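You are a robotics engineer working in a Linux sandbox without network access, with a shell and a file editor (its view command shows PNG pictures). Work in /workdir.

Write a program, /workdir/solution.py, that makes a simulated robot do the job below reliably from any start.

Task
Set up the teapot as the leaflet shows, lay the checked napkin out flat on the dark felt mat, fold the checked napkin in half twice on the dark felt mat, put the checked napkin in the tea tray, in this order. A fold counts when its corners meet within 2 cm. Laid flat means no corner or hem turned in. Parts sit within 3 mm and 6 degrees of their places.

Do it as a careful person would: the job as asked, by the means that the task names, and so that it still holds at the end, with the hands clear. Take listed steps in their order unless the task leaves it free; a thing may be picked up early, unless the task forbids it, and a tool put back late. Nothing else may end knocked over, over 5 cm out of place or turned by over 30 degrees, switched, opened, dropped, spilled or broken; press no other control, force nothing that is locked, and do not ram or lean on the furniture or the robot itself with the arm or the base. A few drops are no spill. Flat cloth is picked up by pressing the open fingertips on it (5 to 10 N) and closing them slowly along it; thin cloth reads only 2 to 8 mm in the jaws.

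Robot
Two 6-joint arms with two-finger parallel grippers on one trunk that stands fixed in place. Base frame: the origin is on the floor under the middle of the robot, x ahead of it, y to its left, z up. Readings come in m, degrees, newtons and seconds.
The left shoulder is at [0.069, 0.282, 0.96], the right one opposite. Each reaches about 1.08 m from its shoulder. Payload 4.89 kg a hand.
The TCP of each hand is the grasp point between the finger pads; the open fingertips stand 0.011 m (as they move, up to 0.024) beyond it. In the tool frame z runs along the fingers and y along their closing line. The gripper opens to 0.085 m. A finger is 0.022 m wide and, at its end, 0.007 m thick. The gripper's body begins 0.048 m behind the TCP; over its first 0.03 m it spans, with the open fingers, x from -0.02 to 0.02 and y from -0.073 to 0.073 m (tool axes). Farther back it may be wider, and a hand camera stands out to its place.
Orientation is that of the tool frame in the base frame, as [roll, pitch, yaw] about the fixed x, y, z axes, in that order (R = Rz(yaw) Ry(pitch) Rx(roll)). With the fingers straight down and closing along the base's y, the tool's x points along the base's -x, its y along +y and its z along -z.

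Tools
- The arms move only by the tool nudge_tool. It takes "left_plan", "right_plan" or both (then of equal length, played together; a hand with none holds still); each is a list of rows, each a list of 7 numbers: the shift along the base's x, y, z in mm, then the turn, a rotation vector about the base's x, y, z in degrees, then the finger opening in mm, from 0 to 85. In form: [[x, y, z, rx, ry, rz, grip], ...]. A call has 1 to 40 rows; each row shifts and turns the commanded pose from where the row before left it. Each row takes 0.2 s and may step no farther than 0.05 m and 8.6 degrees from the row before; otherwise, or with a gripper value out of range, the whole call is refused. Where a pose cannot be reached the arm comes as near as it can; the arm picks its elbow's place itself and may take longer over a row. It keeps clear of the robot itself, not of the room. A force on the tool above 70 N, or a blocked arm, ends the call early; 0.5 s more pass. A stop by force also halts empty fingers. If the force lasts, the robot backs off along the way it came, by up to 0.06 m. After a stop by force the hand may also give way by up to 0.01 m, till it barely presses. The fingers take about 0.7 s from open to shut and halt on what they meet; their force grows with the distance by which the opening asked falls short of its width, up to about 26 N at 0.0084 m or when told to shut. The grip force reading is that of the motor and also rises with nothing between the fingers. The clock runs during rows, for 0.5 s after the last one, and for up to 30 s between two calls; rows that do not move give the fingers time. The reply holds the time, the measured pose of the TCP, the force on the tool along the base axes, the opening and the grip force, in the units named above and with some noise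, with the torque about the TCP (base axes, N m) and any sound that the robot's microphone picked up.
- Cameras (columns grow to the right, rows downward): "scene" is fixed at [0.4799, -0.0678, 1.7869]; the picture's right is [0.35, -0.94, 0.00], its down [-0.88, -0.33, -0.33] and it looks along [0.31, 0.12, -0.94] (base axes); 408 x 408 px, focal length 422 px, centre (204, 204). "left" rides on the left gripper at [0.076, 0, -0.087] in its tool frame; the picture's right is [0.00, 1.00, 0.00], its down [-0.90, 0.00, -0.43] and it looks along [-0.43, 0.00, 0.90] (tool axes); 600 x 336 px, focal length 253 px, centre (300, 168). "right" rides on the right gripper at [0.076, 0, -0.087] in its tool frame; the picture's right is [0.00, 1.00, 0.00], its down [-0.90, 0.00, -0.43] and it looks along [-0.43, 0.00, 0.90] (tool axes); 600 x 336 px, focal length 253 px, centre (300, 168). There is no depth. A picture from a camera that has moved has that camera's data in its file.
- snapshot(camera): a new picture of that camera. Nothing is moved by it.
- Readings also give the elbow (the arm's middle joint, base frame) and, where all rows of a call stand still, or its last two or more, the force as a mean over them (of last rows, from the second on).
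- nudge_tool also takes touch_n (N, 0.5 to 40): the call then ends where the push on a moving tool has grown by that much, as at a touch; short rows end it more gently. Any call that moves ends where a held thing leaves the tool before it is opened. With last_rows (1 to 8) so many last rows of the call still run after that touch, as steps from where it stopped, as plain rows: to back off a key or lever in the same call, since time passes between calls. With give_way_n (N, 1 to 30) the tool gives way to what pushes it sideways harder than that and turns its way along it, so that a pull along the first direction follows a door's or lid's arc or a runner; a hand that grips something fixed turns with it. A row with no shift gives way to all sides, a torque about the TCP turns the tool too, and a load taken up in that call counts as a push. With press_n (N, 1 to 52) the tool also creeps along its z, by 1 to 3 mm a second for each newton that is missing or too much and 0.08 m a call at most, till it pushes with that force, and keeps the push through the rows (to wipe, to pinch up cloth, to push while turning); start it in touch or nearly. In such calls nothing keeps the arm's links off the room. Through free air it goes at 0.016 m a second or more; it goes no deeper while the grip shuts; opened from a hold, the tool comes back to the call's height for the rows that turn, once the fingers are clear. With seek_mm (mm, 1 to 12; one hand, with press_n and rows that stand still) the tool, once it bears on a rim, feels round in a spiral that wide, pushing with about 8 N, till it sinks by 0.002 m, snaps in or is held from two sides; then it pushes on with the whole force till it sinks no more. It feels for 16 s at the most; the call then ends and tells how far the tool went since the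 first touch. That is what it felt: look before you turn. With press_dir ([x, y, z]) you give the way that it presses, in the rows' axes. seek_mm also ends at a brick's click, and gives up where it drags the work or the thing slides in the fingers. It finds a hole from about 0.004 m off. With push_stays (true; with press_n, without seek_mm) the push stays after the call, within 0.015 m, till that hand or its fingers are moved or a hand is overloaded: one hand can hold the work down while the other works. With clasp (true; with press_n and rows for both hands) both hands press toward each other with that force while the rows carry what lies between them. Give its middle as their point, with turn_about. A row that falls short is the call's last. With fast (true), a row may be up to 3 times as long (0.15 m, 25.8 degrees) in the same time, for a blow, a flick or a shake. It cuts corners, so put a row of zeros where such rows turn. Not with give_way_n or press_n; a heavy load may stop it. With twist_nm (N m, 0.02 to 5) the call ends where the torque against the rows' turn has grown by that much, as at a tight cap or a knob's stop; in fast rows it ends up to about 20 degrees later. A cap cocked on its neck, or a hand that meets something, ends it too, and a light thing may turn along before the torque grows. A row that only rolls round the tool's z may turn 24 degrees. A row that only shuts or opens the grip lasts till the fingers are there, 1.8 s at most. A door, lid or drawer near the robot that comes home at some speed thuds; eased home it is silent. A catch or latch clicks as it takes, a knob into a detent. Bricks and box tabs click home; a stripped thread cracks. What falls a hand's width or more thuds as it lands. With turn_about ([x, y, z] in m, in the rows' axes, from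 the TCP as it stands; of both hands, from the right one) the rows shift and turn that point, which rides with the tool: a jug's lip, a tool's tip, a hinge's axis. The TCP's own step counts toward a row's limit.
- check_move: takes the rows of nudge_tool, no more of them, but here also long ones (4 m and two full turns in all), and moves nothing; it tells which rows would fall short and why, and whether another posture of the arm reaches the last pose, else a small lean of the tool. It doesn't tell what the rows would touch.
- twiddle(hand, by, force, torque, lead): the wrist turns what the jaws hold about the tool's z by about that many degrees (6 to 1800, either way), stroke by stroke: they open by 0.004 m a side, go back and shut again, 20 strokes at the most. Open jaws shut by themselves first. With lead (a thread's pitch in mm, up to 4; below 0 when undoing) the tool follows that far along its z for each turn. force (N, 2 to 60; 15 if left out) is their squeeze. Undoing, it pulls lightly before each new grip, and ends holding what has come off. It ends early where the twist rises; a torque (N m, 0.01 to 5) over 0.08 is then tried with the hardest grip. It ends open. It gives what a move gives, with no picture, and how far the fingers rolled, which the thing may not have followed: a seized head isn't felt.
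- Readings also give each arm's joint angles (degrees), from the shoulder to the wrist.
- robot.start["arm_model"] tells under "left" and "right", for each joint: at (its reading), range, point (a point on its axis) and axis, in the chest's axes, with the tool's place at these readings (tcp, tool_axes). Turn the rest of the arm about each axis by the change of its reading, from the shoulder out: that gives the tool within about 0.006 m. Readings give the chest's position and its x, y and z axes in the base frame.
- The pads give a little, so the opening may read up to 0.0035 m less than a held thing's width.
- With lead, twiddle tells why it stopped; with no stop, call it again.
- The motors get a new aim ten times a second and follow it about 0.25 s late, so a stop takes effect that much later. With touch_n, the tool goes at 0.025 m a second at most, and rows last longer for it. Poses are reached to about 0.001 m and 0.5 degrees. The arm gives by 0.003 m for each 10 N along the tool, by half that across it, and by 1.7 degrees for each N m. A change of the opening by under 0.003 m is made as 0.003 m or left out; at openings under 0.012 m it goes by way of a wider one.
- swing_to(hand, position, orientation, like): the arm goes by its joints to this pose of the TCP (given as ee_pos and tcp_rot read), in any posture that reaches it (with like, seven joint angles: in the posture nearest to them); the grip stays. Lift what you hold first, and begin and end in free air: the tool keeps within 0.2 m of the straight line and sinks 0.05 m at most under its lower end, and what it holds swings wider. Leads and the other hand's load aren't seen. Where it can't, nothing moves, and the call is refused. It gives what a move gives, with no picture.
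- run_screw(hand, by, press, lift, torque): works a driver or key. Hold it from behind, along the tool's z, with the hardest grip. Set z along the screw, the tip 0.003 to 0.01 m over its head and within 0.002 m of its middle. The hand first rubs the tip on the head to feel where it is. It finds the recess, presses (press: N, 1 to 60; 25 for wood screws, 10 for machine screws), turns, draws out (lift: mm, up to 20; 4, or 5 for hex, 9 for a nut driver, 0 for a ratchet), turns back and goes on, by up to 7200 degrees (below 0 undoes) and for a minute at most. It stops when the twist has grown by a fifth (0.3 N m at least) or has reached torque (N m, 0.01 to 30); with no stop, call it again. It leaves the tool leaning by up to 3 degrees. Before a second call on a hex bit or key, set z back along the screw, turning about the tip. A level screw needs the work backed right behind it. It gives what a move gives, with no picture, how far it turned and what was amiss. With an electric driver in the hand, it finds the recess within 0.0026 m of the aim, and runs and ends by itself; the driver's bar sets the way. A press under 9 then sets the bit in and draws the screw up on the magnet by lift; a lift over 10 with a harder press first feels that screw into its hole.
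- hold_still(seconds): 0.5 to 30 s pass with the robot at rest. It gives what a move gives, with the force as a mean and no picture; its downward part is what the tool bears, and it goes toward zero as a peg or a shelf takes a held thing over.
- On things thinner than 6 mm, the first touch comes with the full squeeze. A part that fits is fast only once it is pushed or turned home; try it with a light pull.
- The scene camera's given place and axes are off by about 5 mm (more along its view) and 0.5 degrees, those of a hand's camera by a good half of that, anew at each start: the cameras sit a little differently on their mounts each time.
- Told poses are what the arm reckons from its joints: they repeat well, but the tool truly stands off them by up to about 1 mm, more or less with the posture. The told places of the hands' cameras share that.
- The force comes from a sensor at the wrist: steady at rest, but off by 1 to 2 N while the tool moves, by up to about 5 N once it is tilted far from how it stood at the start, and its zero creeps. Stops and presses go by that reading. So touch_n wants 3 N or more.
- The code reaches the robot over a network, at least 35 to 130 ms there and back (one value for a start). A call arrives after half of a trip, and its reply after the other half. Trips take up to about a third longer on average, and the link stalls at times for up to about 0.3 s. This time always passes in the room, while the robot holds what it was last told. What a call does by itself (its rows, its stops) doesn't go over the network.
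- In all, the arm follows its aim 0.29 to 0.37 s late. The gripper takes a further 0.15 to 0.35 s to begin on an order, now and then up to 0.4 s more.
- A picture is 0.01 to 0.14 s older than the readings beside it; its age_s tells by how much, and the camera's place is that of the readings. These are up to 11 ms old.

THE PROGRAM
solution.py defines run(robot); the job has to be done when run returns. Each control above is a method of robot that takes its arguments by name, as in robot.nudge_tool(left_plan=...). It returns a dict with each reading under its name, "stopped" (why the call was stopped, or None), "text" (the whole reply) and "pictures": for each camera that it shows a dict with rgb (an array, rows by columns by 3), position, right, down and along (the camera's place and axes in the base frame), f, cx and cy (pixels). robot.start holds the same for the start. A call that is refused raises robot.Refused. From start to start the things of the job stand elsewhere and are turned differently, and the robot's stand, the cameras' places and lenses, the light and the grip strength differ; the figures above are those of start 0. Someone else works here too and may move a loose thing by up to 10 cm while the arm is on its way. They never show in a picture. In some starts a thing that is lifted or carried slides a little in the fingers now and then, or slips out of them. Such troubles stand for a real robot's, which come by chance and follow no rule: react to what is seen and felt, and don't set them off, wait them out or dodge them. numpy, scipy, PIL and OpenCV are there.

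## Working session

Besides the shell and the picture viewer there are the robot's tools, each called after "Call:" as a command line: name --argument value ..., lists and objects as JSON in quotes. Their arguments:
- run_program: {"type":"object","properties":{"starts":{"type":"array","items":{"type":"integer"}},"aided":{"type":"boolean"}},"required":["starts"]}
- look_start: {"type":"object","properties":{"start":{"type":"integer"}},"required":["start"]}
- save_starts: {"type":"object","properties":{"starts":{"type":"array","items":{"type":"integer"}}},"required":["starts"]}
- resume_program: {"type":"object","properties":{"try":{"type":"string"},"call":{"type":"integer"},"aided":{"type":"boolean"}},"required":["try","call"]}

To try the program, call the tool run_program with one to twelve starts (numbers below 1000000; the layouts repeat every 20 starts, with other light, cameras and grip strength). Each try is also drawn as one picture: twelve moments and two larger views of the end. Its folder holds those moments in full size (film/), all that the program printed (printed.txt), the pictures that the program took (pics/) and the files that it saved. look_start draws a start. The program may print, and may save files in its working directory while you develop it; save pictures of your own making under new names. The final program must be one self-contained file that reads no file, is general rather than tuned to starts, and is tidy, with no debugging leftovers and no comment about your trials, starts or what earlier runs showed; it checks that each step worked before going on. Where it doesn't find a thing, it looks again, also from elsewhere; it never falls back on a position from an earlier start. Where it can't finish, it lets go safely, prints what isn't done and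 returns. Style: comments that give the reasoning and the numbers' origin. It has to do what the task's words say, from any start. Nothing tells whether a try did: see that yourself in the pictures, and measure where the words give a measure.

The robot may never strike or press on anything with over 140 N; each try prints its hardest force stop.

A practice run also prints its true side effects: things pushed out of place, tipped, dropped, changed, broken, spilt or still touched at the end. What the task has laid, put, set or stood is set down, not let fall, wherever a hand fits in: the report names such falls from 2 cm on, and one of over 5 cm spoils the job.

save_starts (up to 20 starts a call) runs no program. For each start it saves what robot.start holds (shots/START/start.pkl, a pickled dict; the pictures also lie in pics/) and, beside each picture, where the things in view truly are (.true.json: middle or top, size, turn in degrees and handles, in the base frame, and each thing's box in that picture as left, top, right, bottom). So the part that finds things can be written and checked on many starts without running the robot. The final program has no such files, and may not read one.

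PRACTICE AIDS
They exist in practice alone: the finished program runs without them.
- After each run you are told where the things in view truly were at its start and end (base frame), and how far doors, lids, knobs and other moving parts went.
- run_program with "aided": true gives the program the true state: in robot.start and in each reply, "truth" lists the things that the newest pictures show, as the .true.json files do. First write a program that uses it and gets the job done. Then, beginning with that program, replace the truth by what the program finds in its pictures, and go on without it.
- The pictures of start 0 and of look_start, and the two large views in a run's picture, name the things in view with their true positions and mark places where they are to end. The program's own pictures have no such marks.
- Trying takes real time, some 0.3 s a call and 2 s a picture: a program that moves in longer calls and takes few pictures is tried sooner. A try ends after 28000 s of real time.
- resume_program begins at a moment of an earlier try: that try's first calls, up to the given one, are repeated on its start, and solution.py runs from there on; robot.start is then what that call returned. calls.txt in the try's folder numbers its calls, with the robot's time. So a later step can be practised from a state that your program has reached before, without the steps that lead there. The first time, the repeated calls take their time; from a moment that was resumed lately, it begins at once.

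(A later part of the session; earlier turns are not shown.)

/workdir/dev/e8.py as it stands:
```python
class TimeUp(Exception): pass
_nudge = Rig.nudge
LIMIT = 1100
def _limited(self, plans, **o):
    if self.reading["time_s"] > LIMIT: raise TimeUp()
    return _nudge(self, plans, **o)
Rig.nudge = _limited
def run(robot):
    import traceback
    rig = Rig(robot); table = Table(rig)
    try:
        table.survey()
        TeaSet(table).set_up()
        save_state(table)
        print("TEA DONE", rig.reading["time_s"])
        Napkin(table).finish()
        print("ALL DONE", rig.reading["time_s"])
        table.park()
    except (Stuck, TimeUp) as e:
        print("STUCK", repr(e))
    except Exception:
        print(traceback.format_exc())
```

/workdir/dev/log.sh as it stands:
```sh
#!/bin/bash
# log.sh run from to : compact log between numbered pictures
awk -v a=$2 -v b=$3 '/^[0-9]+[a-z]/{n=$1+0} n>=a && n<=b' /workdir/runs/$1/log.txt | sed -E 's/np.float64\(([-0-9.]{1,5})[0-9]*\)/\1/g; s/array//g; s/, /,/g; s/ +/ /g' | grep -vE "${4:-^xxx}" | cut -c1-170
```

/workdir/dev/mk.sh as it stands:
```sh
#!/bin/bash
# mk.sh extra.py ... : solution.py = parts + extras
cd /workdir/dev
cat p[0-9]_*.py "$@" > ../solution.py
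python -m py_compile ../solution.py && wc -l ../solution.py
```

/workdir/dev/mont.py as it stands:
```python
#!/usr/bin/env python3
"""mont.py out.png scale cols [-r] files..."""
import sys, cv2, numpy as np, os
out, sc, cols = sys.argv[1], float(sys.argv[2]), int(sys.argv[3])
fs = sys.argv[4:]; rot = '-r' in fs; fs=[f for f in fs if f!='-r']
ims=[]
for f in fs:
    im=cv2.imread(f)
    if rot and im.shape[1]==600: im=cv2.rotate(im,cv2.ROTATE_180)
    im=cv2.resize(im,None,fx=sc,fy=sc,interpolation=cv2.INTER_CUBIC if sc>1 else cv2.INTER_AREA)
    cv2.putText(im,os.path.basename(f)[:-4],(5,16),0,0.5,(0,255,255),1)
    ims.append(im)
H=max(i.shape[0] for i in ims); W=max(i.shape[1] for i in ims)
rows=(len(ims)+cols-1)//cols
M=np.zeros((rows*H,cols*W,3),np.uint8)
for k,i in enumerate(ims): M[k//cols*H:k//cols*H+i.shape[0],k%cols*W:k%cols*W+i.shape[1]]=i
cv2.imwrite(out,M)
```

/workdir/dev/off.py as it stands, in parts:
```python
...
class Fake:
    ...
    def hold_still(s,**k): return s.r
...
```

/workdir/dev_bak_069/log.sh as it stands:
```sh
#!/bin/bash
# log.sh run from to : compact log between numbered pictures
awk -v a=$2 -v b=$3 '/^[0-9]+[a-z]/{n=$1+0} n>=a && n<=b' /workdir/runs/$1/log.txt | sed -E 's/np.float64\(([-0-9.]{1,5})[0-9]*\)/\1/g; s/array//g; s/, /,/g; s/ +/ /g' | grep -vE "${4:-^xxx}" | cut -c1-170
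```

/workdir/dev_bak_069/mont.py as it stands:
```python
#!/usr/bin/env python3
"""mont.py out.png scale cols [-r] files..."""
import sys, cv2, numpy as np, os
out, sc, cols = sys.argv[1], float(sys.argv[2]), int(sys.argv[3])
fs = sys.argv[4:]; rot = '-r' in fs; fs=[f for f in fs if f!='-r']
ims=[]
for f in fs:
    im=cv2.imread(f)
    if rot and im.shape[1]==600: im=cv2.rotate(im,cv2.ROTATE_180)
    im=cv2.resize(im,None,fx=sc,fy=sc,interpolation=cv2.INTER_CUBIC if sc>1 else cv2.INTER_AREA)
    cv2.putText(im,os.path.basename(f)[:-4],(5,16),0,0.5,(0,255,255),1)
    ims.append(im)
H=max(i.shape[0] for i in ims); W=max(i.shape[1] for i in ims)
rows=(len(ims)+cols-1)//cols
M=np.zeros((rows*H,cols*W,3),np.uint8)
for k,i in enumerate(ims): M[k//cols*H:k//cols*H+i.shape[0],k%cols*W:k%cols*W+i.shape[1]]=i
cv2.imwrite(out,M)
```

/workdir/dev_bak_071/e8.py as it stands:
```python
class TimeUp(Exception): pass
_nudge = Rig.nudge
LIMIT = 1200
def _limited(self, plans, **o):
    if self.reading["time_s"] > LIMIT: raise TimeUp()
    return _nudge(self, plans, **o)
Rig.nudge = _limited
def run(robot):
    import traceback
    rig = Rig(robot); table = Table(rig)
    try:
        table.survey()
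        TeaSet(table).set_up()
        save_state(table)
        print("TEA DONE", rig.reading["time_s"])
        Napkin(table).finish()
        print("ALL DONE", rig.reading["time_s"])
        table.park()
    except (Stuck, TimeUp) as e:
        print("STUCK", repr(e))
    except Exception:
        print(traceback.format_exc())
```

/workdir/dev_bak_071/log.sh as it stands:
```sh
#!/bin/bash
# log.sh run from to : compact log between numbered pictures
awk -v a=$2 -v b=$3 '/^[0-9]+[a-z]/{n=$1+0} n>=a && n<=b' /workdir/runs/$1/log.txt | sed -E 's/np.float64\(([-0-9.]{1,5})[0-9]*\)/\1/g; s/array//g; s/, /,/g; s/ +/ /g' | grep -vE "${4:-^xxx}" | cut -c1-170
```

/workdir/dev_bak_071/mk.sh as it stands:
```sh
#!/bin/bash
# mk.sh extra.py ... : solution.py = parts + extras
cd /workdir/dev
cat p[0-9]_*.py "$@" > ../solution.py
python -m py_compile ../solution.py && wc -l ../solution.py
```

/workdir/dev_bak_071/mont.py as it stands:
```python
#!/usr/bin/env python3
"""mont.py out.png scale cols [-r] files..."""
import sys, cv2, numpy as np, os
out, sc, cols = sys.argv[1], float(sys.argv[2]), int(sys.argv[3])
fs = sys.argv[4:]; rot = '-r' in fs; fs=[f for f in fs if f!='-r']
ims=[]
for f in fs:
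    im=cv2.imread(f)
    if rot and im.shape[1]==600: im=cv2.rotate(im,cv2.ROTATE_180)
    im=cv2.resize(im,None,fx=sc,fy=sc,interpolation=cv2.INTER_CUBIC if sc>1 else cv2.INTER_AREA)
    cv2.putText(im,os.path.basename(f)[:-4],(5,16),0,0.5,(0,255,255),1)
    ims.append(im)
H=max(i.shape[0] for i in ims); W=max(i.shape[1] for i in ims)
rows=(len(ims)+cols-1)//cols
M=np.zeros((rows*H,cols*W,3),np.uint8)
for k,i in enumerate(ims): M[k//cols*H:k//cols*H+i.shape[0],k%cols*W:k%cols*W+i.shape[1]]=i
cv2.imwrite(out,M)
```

View /workdir/v/a.png

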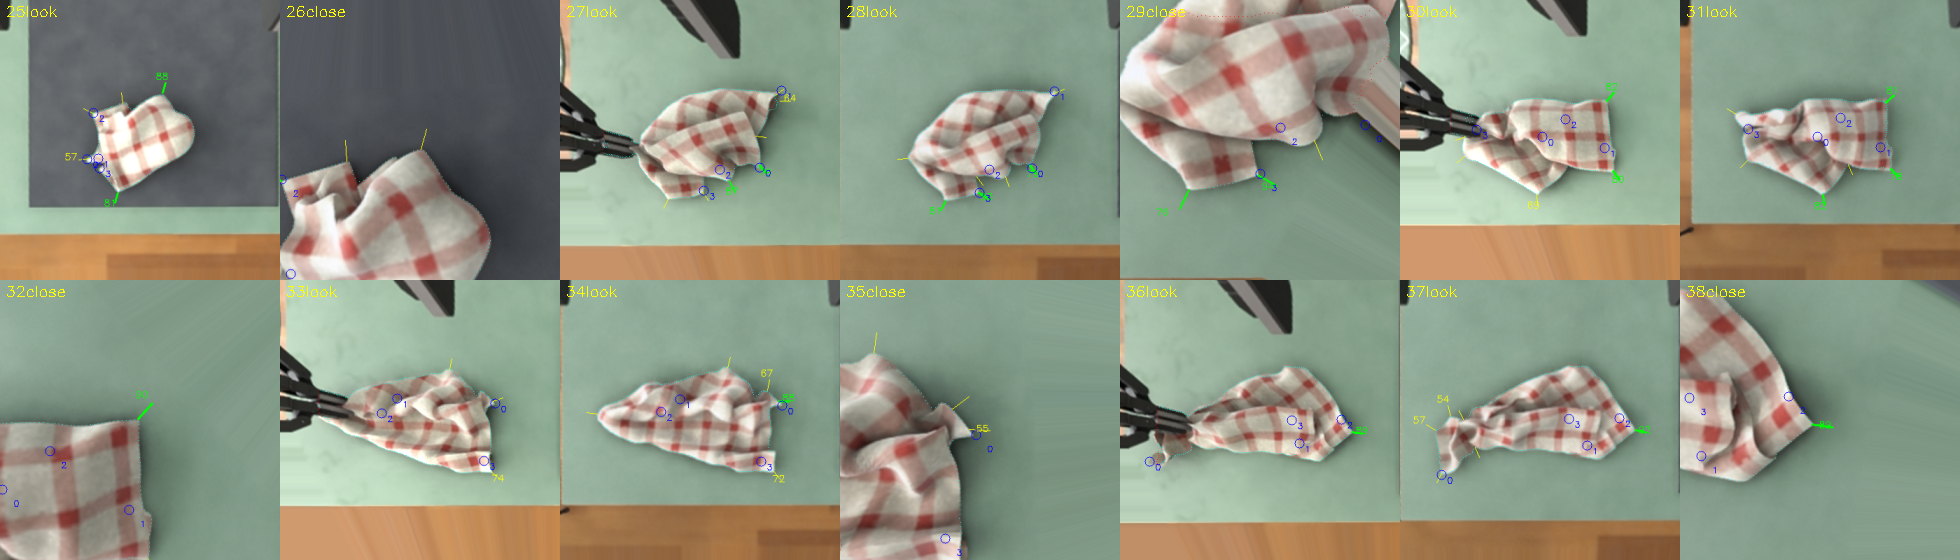

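```bash
cd /workdir/dev; R=/workdir/runs; python mont.py /workdir/v/a.png 0.95 5 $R/072_start37/{21look,22nip,23stow,24look}.png $R/072_start37/18f2.png $R/072_start31/{42look,43nip}.png $R/072_start34/{22look,23nip,24look}.png $R/072_start38/{40look,41nip,42look,43nip,44stow}.png $R/072_start30/{22look,23nip,24stow,25look}.png $R/072_start32/22look.png; ./log.sh 072_start37 21 25; ./log.sh 072_start34 22 32; ./log.sh 072_start38 40 46
```

```text
21look t 723.1 open 0.27 top 0.766 K [[902,4,745],[904,-6,746],[898,-4,752],[898,-6,744]] near 10.0 all 11.0
folded? [0.1431 0.1496] 0.258 0.399 [ 0.8351 -0.0717 0.7445]
22nip t 733.4 open 0.26 K [[902,4,745],[905,-6,746],[899,-4,752],[898,-6,744]] tips [[419,449,986],[777,-52,745]] w [16.3,13.6]
shut [('right',4.1,8.0)]
23stow t 744.1 open 0.24 K [[718,-92,745],[731,-93,746],[723,-111,746],[725,-95,744]] tips [[419,449,986],[744,-216,786]] w [16.3,2.7]
24look t 756.4 open 0.26 top 0.771 K [[702,-296,748],[716,-292,749],[709,-312,753],[707,-298,747]] near 15.0 all 22.0
folded? [0.1386 0.1452] 0.241 3.617 [ 0.7763 -0.3616 0.7475]
ALL DONE 756.4
22look t 639.0 open 0.27 top 0.758 K [[905,-39,745],[906,-42,745],[899,-36,748],[900,-39,744]] near 5.0 all 10.0
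folded? [0.1424 0.1474] 0.257 88.738 [ 0.834 -0.1054 0.7461]
23nip t 650.2 open 0.27 K [[905,-39,745],[906,-42,745],[900,-36,748],[900,-39,744]] tips [[420,451,987],[774,-84,750]] w [16.0,14.4]
shut [('right',11.6,22.6)]
lost stopped in row 4 (right hand): the held thing left the tool; the commanded pose is now the measured one [16.0,0.0]
starting on the napkin again: the napkin slipped
24look t 671.9 open 0.27 top 0.763 K [[905,-39,746],[906,-42,746],[894,-34,748],[900,-39,744]] near 9.0 all 15.0
25close t 681.4 open 0.27 top 0.763 K [[905,-39,746],[906,-42,746],[894,-34,748],[900,-39,744]] near 9.0 all 15.0
shut [('left',1.1,14.8)]
26close t 703.5 open 0.26 top 0.765 K [[905,-39,746],[904,-44,746],[896,-44,754],[900,-39,745]] near 11.0 all 13.0
shut [('left',5.1,3.5)]
lost stopped in row 4 (left hand): the held thing left the tool; the commanded pose is now the measured one [0.0,85.1]
starting on the napkin again: the napkin slipped
27look t 738.7 open 0.26 top 0.764 K [[905,-39,747],[903,-51,746],[896,-58,747],[900,-39,745]] near 10.0 all 21.0
28close t 747.8 open 0.26 top 0.764 K [[905,-39,747],[903,-51,746],[896,-58,747],[900,-39,745]] near 10.0 all 21.0
shut [('left',1.5,24.6)]
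29close t 770.3 open 0.26 top 0.763 K [[904,-39,747],[903,-50,746],[890,-45,748],[899,-40,745]] near 11.0 all 15.0
shut [('left',2.1,19.6)]
30look t 800.8 open 0.19 top 0.787 K [[807,346,741],[782,267,744],[769,308,745],[796,353,741]] near 43.0 all 87.0
kite 0.116 0.064 0.0
starting on the napkin again: what was taken for a corner was none
31look t 821.2 open 0.21 top 0.787 K [[807,347,741],[782,267,743],[769,305,745],[796,353,741]] near 40.0 all 87.0
32close t 827.8 open 0.21 top 0.787 K [[807,347,741],[782,267,743],[769,305,745],[796,353,741]] near 40.0 all 87.0
shut [('left',7.6,5.1)]
40look t 984.3 open 0.27 top 0.772 K [[900,-2,746],[901,-20,745],[895,-16,756],[894,-5,744]] near 13.0 all 18.0
folded? [0.1446 0.1543] 0.258 179.288 [ 0.8281 -0.0778 0.7463]
41nip t 994.1 open 0.26 K [[901,-2,746],[902,-20,745],[895,-16,757],[894,-5,744]] tips [[419,450,986],[769,-57,746]] w [15.9,12.8]
shut [('right',0.0,35.2)]
42look t 1006.1 open 0.27 top 0.771 K [[902,-2,747],[904,-21,745],[897,-16,756],[895,-5,744]] near 14.0 all 19.0
folded? [0.1428 0.1537] 0.253 179.236 [ 0.8305 -0.0777 0.7463]
43nip t 1016.5 open 0.26 K [[903,-2,747],[904,-21,745],[888,-11,758],[896,-5,744]] tips [[419,450,986],[778,-57,745]] w [15.9,12.8]
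shut [('right',1.7,43.9)]
44stow t 1027.5 open 0.26 K [[732,-69,746],[751,-78,745],[709,-108,753],[731,-74,744]] tips [[419,450,986],[738,-209,788]] w [15.9,1.7]
45look t 1039.3 open 0.3 top 0.77 K [[705,-268,750],[728,-270,748],[695,-316,761],[705,-273,747]] near 46.0 all 58.0
folded? [0.1519 0.1601] 0.275 178.871 [ 0.7675 -0.3491 0.7493]
starting on the napkin again: the corners do not meet
46look t 1051.9 open 0.3 top 0.77 K [[705,-268,750],[728,-270,748],[695,-316,761],[705,-273,747]] near 46.0 all 58.0
shut [('right',3.2,10.3)]
starting on the napkin again: no corner was to be had as it lay
```

View /workdir/v/a.png

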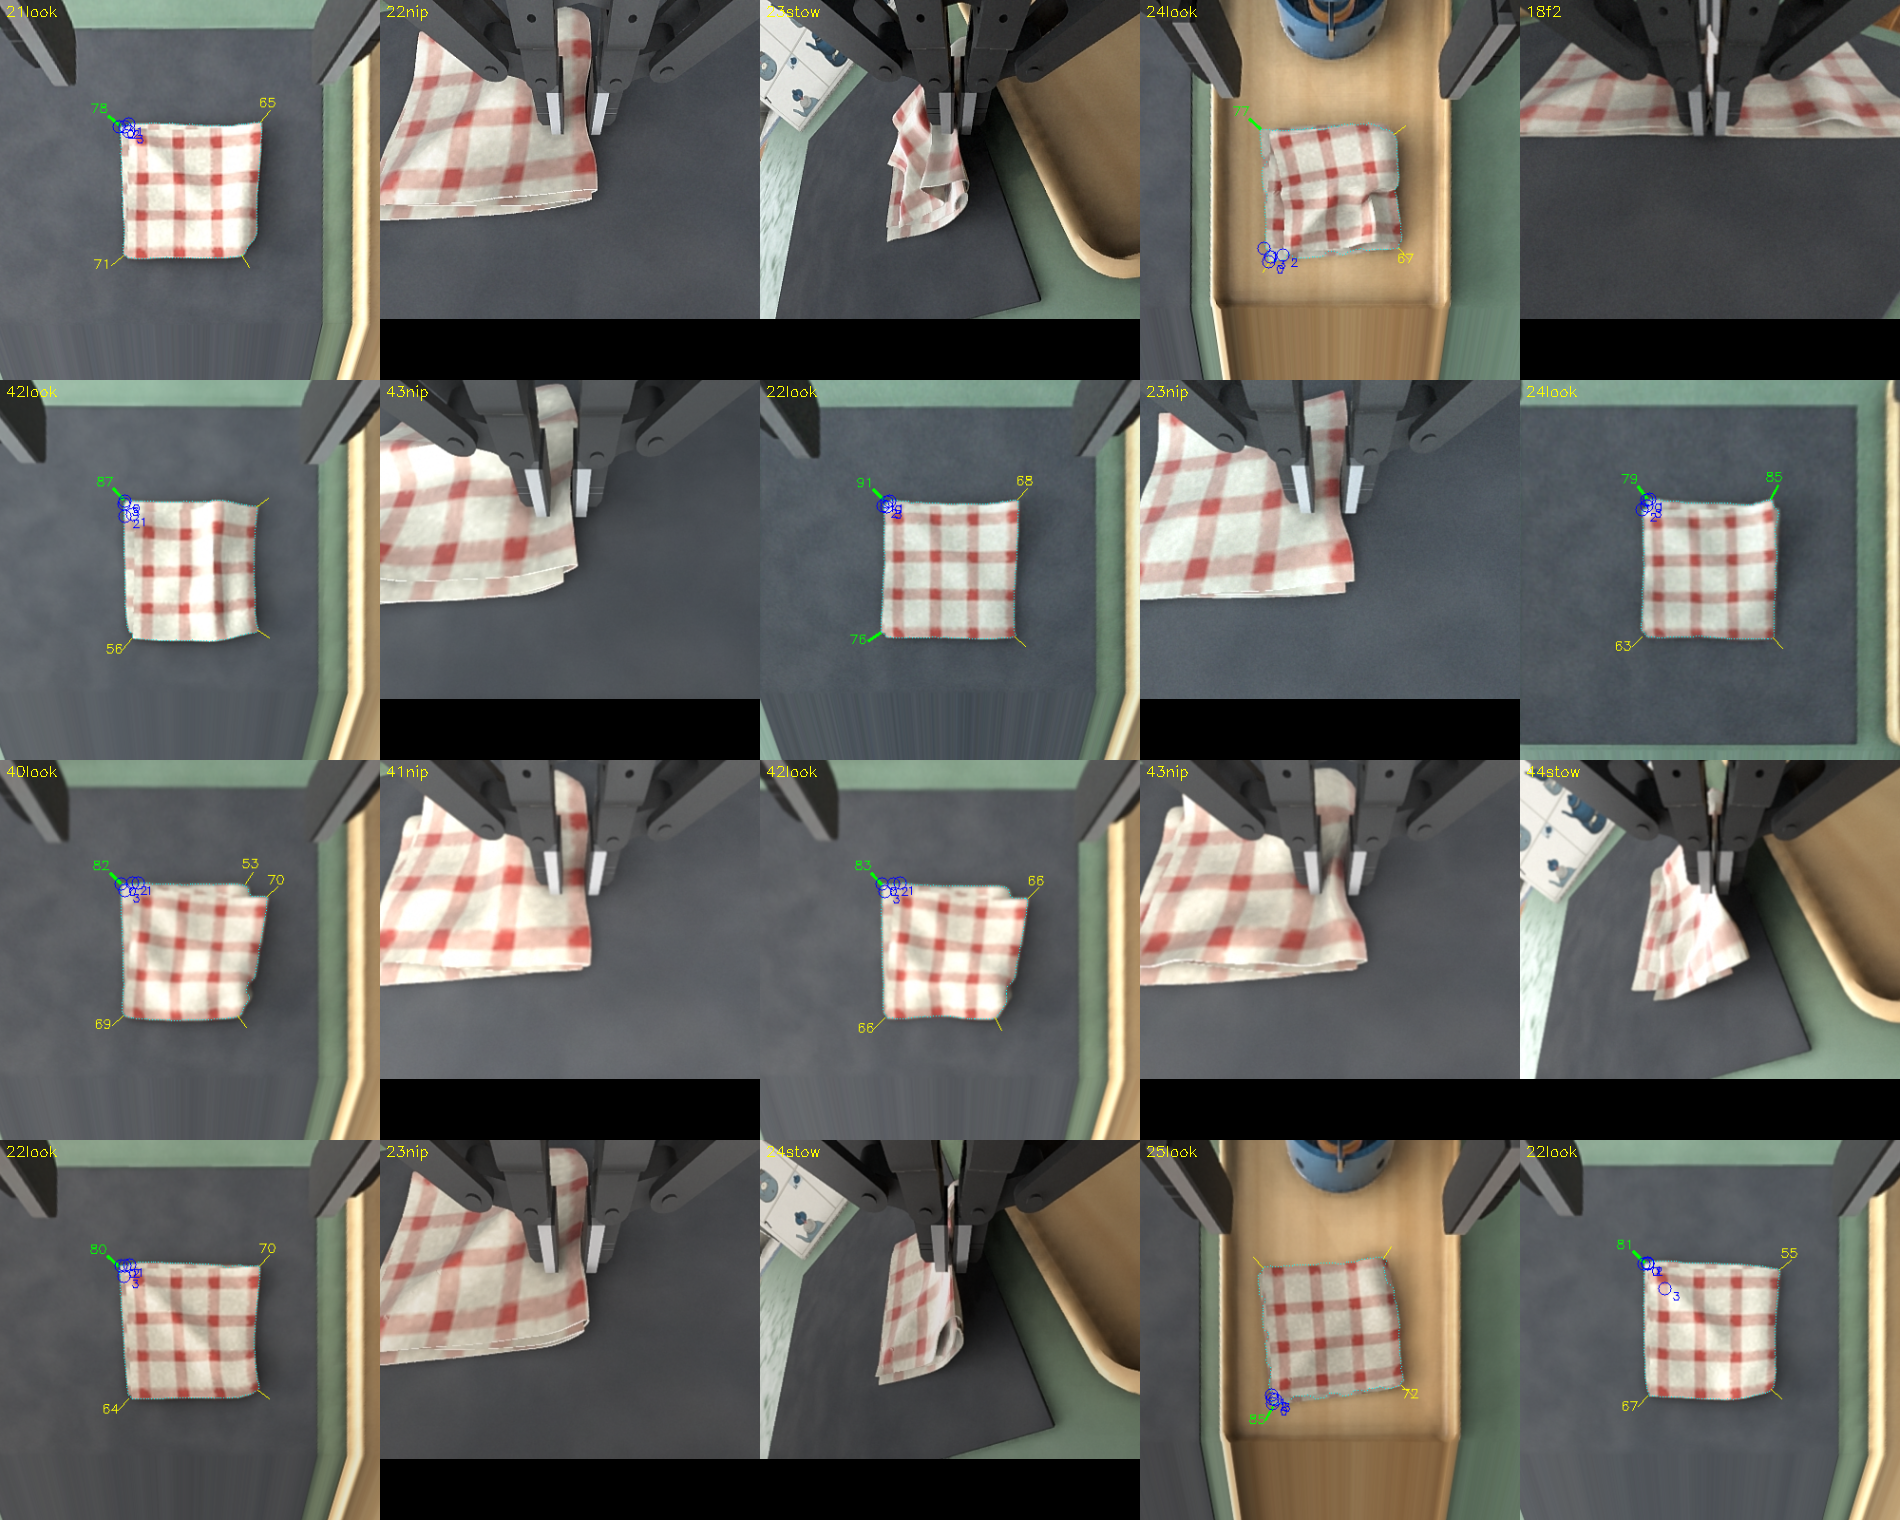

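```bash
cd /workdir/dev; cat > z1.py <<'EOF'
def run(robot):
    open("a.txt","w").write("a")
    for _ in range(2): robot.hold_still(seconds=10)
    open("b.txt","w").write("b")
EOF
cp z1.py ../solution.py
```

```text
(no output)
```

Call:
resume_program --try "072_start37" --call 3

```text
start 37: the program ran to its end; ended at 28 s after 2 calls; force stops 0; side effects: none; picture: runs/073_start37/film.png
truly, at the start (base frame, m): tealight glass middle [0.716, -0.044, 0.749], turned 76.0 degrees; tealight middle [0.789, -0.03, 0.751], turned -80.0 degrees; warmer cross middle [0.759, 0.074, 0.75], turned -85.0 degrees; teapot middle [0.935, 0.087, 0.781], turned 85.0 degrees; tea infuser middle [0.893, -0.076, 0.773], turned 134.0 degrees; teapot lid middle [0.799, -0.114, 0.759], turned 10.0 degrees; checked napkin middle [0.867, 0.291, 0.757], its own corners [[0.846, 0.403, 0.741], [0.838, 0.269, 0.741], [0.849, 0.213, 0.741], [0.922, 0.352, 0.741]], 29% lying open; dark felt mat top [0.828, -0.03, 0.743], turned 180.0 degrees; tea tray top [0.843, -0.36, 0.746], turned 180.0 degrees; tea tray middle [0.843, -0.36, 0.752], turned -90.0 degrees; tea warmer middle [0.971, -0.36, 0.768], turned -90.0 degrees
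truly, at the end (base frame, m): tealight glass middle [0.716, -0.044, 0.749], turned 76.0 degrees; warmer cross middle [0.759, 0.074, 0.75], turned -85.0 degrees; teapot middle [0.935, 0.087, 0.781], turned 85.0 degrees; tea infuser middle [0.893, -0.076, 0.773], turned 134.0 degrees; teapot lid middle [0.799, -0.114, 0.759], turned 10.0 degrees; checked napkin middle [0.867, 0.291, 0.757], its own corners [[0.846, 0.403, 0.741], [0.838, 0.269, 0.741], [0.849, 0.213, 0.741], [0.922, 0.352, 0.741]], 29% lying open; dark felt mat top [0.828, -0.03, 0.743], turned 180.0 degrees; tea tray top [0.843, -0.36, 0.746], turned 180.0 degrees
```

Call:
resume_program --try "072_start38" --call 3

```text
start 38: the program ran to its end; ended at 27 s after 2 calls; force stops 0; side effects: none; picture: runs/074_start38/film.png
truly, at the start (base frame, m): tealight glass middle [0.673, -0.158, 0.749], turned -154.0 degrees; tealight middle [0.649, -0.067, 0.751], turned 100.0 degrees; warmer cross middle [0.75, 0.012, 0.75], turned 177.0 degrees; teapot middle [0.907, 0.057, 0.781], turned -93.0 degrees; tea infuser middle [0.892, -0.145, 0.773], turned -95.0 degrees; teapot lid middle [0.801, -0.107, 0.759], turned 4.0 degrees; checked napkin middle [0.878, 0.301, 0.761], its own corners [[0.836, 0.397, 0.741], [0.839, 0.275, 0.743], [0.878, 0.229, 0.763], [0.928, 0.349, 0.741]], 26% lying open; dark felt mat top [0.828, -0.03, 0.743], turned 180.0 degrees; tea tray top [0.843, -0.36, 0.746], turned 180.0 degrees; tea tray middle [0.843, -0.36, 0.752], turned -90.0 degrees; tea warmer middle [0.971, -0.36, 0.768], turned -90.0 degrees
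truly, at the end (base frame, m): tealight glass middle [0.673, -0.158, 0.749], turned -154.0 degrees; tealight middle [0.649, -0.067, 0.751], turned 100.0 degrees; warmer cross middle [0.75, 0.012, 0.75], turned 177.0 degrees; teapot middle [0.907, 0.057, 0.781], turned -93.0 degrees; tea infuser middle [0.892, -0.145, 0.773], turned -95.0 degrees; teapot lid middle [0.801, -0.107, 0.759], turned 4.0 degrees; checked napkin middle [0.878, 0.301, 0.761], its own corners [[0.836, 0.397, 0.741], [0.839, 0.275, 0.743], [0.878, 0.229, 0.763], [0.928, 0.349, 0.741]], 26% lying open; dark felt mat top [0.828, -0.03, 0.743], turned 180.0 degrees; tea tray top [0.843, -0.36, 0.746], turned 180.0 degrees
```

```bash
ls -l --time-style=full-iso /workdir/runs/07[34]*/[ab].txt; cd /workdir/dev; ./mk.sh dbg.py e8.py
```

```text
-rw-r--r-- 1 agent agent 1 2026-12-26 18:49:59.203327343 +0000 /workdir/runs/073_start37/a.txt
-rw-r--r-- 1 agent agent 1 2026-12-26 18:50:11.760787831 +0000 /workdir/runs/073_start37/b.txt
-rw-r--r-- 1 agent agent 1 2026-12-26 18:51:03.544889256 +0000 /workdir/runs/074_start38/a.txt
-rw-r--r-- 1 agent agent 1 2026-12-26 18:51:15.694499297 +0000 /workdir/runs/074_start38/b.txt
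2128 ../solution.py
```

```bash
cd /workdir/dev; ls -lt --time-style=full-iso c[0-9]*.py | head -14 | awk '{print $7,$9}'; cat c45.py c44.py c43.py c42.py | cut -c1-200
```

```text
15:59:50.114524647 c45.py
15:35:47.061625992 c44.py
15:23:04.081660257 c43.py
14:11:52.965852068 c42.py
14:08:40.725860701 c41.py
13:57:03.973891991 c40.py
13:53:11.457902433 c39.py
13:48:52.685186226 c38.py
13:38:32.184119664 c36.py
13:22:26.117985306 c37.py
12:58:04.526050944 c35.py
12:38:02.938649235 c34.py
12:24:16.810142007 c33.py
12:15:55.282642983 c32.py
def run(robot):
    table, rig, L, R, N = begin(robot, "065_start0")
    for k in range(2):
        sheet = N.survey()
        far = sheet.square()[2:]
        note([c.score for c in sheet.square()])
        table.park(L)
        b = N.take_corner(R, far[1])
        N.take_corner(L, far[0], b.p - far[0].p)
        N.lay()
        sheet = N.look(N.mat.p); N.is_flat(sheet)
def run(robot):
    table, rig, L, R, n = begin(robot, "065_start0")
    table.park(L)
    tip = np.array([0.688, -0.027, 0.743]) + 0.016 * toward(-140); out = toward(-140)
    def pose(d, h): return tips_at(at(tip + d * MM * out, table.level[R] + h * MM), 0, 40)
    R.grip = 0
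    table.travel(R, pose(-40, 40)); snap("start", "right")
    # 1 sweep
    R.go(pose(-35, 3), speed=0.05, rest=1); R.settle(pose(-35, 3)); state(R, "down")
    R.go(pose(-10, 3), speed=0.03, rest=1); snap("sweep", "right"); state(R)
    R.go(pose(15, 3), speed=0.03, rest=1); snap("sweep", "right")
    R.go(pose(-30, 50)); snap("after", "right")
    # 2 sweep and press on the crease
    R.go(pose(-35, 3), speed=0.05, rest=1); R.go(pose(-14, 3), speed=0.03, rest=1)
    rig.nudge({R: [[0] * 7] * 10}, press_n=10, press_dir=[0, 0, -1]); snap("press", "right"); state(R)
    R.go(pose(-14, 50), speed=0.05); snap("after", "right")
    # 3 harder and longer
    R.go(pose(-35, 3), speed=0.05, rest=1); R.go(pose(-16, 3), speed=0.03, rest=1)
    rig.nudge({R: [[0] * 7] * 25}, press_n=30, press_dir=[0, 0, -1]); snap("press", "right"); state(R)
    R.go(pose(-16, 50), speed=0.05); snap("after", "right")
    robot.hold_still(seconds=5); snap("later", "right")
def run(robot):
    import pickle
    class Stub: start = pickle.load(open("/workdir/shots/8/start.pkl", "rb"))
    rig = Rig(Stub); rig.robot = robot; rig.reading = robot.hold_still(seconds=0.5)
    R = rig.right; R.grip = 0
    def w(label):
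        t = truth_of(robot.snapshot(camera="scene"))
        print(label, R.pose.p, [(k, v.get("centre"), v.get("yaw")) for k, v in t.items() if "warmer" in k and "top" not in k])
    w("before")
    start = R.pose
    P = np.array([[0.7484,0.0451,0.7545],[0.7488,0.0252,0.7561],[0.7492,0.0054,0.7576],[0.7496,-0.0145,0.7591],[0.7499,-0.0344,0.7607],[0.7503,-0.0539,0.7644],[0.7528,-0.0707,0.7707],[0.7605,-0.0822,0
    P0 = np.array([0.7485, 0.0645, 0.7525])
    rows = [[*d / MM, 0, 0, 0, 0] for d in np.diff(np.r_[[P0], P], axis=0)]
    rig.nudge({R: rows}); print(rig.reading["text"][:600])
    w("after")
def run(robot):
    table, rig, L, R = begin(robot)
    n = Napkin(table); _RIG[:] = [None, rig]
    try:
        n.stow(n.look(n.mat.p - (0, 0.04, 0), 0.3))
    except (Stuck, Setback) as e:
        print("STUCK", e)
```

```bash
cd /workdir/runs; ls -d 0[3-6]* | tr '\n' ' '; for r in 05[0-9]_* 06[0-8]_*; do f=$r/log.txt; [ -f $f ] || f=$r/printed.txt; echo "== $r $(wc -l < $f)"; grep -E "nip|stow|shut" $f | cut -c1-140 | head -8; done | head -150
```

```text
030_start1 031_start1 032_start1 033_start1 034_start1 035_start1 036_start1 037_start1 038_start1 039_start1 040_start1 041_start1 042_start1 043_start1 044_start1 045_start1 046_start1 047_start1 048_start1 049_start1 050_start1 051_start1 052_start1 053_start1 054_start1 055_start1 056_start1 057_start1 058_start1 059_start1 060_start1 061_start1 062_start1 063_start1 064_start1 065_start0 065_start10 065_start11 065_start13 065_start14 065_start15 065_start2 065_start3 065_start4 065_start5 065_start7 065_start8 066_start8 067_start0 068_start0 069_start0 069_start10 069_start11 069_start14 069_start16 069_start17 069_start18 069_start19 069_start3 069_start5 069_start7 069_start8 == 050_start1 9
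shut [('right', 3.6, 3.0)]
== 051_start1 13
shut [('right', 2.5, 20.8)]
== 052_start1 12
shut [('right', 2.8, 4.0)]
== 053_start1 12
shut [('right', 2.8, 5.4)]
== 054_start1 3
== 055_start1 17
shut [('right', 2.0, 2.4)]
== 056_start1 20
shut [('right', 12.0, 18.3)]
== 057_start1 15
shut [('right', 3.6, 20.6)]
== 058_start1 8
shut [('right', 0.0, 0.4)]
== 059_start1 16
shut [('right', 2.5, 4.9)]
== 060_start1 14
== 061_start1 19
shut [('right', 2.8, 8.8)]
== 062_start1 11
shut [('right', 0.0, 16.6)]
== 063_start1 11
shut [('right', 2.5, 20.7)]
== 064_start1 7
02nip t 646.8 open 0.27 K [[898, -13, 744], [905, -13, 751], [907, -19, 752], [900, -16, 751]] tips [[420, 449, 986], [771, -54, 746]] w [16
shut [('right', 5.6, 13.4)]
03nip t 649.5 open 0.26 K [[898, -13, 744], [905, -13, 751], [907, -19, 752], [900, -16, 751]] tips [[420, 450, 986], [773, -54, 750]] w [16
04stow t 656.5 open 0.24 K [[720, -83, 744], [719, -78, 751], [726, -76, 753], [723, -80, 751]] tips [[420, 450, 986], [736, -208, 783]] w [
== 065_start0 174
shut [('left', 2.0, 25.4)]
shut [('right', 2.0, 26.1)]
shut [('left', 0.0, 21.3)]
shut [('left', 2.0, 25.2)]
shut [('left', 2.0, 3.7)]
shut [('right', 4.1, 8.7)]
shut [('left', 0.7, 16.7)]
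shut [('left', 2.0, 22.1)]
== 065_start10 208
shut [('left', 2.5, 27.4)]
shut [('right', 2.0, 34.4)]
shut [('left', 0.0, 28.0)]
shut [('left', 2.0, 34.8)]
shut [('left', 2.0, 28.5)]
shut [('right', 2.5, 26.9)]
shut [('left', 0.8, 0.1)]
shut [('left', 2.5, 14.7)]
== 065_start11 206
shut [('left', 2.4, 26.0)]
shut [('right', 2.0, 29.8)]
shut [('left', 0.0, 0.3)]
shut [('left', 3.6, 30.0)]
shut [('left', 1.5, 0.0)]
shut [('left', 2.0, 0.8)]
shut [('left', 2.0, 29.9)]
shut [('right', 0.0, 24.2)]
== 065_start13 107
shut [('left', 2.3, 33.4)]
shut [('right', 2.0, 38.7)]
shut [('left', 0.0, 31.3)]
shut [('left', 2.3, 6.5)]
shut [('left', 2.0, 30.5), ('right', 2.0, 38.4)]
shut [('right', 2.0, 4.5), ('left', 2.7, 36.1)]
44nip t 607.9 open 0.26 K [[894, 2, 744], [900, -4, 744], [895, -7, 748], [893, -8, 744]] tips [[420, 450, 987], [772, -52, 747]] w [16.0, 1
shut [('right', 5.5, 7.6)]
== 065_start14 188
shut [('left', 2.4, 4.1)]
shut [('right', 2.0, 21.8)]
shut [('left', 0.0, 17.7)]
shut [('left', 2.0, 21.9)]
shut [('left', 2.0, 21.6)]
shut [('right', 2.4, 4.3)]
shut [('left', 1.2, 2.4)]
shut [('left', 4.4, 6.9)]
== 065_start15 184
shut [('left', 2.5, 11.6)]
shut [('right', 2.0, 28.3)]
shut [('left', 2.0, 27.7)]
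shut [('left', 1.7, 21.3)]
shut [('right', 0.0, 18.0)]
shut [('right', 2.0, 28.0)]
shut [('left', 1.7, 28.2)]
shut [('left', 1.7, 27.9)]
== 065_start2 111
shut [('left', 2.4, 21.7)]
shut [('right', 2.0, 21.0)]
shut [('left', 0.0, 15.6)]
shut [('left', 2.0, 17.5)]
shut [('left', 2.0, 20.5), ('right', 2.0, 21.1)]
shut [('right', 2.0, 20.5), ('left', 2.8, 21.0)]
47nip t 641.0 open 0.26 K [[900, -4, 744], [902, -8, 744], [889, -5, 755], [888, -12, 744]] tips [[420, 450, 986], [771, -57, 746]] w [15.6,
shut [('right', 2.0, 20.8)]
== 065_start3 183
shut [('left', 2.0, 36.0)]
shut [('right', 2.0, 36.1)]
shut [('left', 0.0, 29.0)]
shut [('left', 2.0, 12.7)]
shut [('left', 2.0, 11.6)]
shut [('right', 2.0, 24.2)]
shut [('left', 2.0, 0.1)]
shut [('left', 2.0, 36.2)]
== 065_start4 122
shut [('left', 2.0, 26.2)]
shut [('right', 2.0, 30.0)]
shut [('left', 1.6, 30.1)]
shut [('left', 2.0, 29.7), ('right', 2.4, 6.9)]
shut [('right', 2.0, 29.9), ('left', 2.7, 29.8)]
48nip t 666.0 open 0.26 K [[898, -75, 744], [901, -75, 745], [894, -74, 753], [891, -80, 743]] tips [[421, 449, 987], [770, -124, 748]] w [1
shut [('right', 4.4, 30.0)]
49nip t 669.1 open 0.25 K [[897, -75, 744], [900, -75, 745], [894, -74, 753], [890, -80, 743]] tips [[420, 449, 987], [774, -124, 751]] w [1
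== 065_start5 187
shut [('left', 1.9, 30.3)]
shut [('right', 1.6, 24.5)]
shut [('left', 0.0, 15.8)]
shut [('left', 1.9, 29.6)]
shut [('left', 1.6, 29.3)]
shut [('right', 0.0, 24.4)]
shut [('right', 1.9, 29.6)]
shut [('left', 1.9, 9.7)]
== 065_start7 13
== 065_start8 201
== 066_start8 19
== 067_start0 13
== 068_start0 29
shut [('right', 2.0, 25.4)]
shut [('left', 2.0, 7.5)]
```

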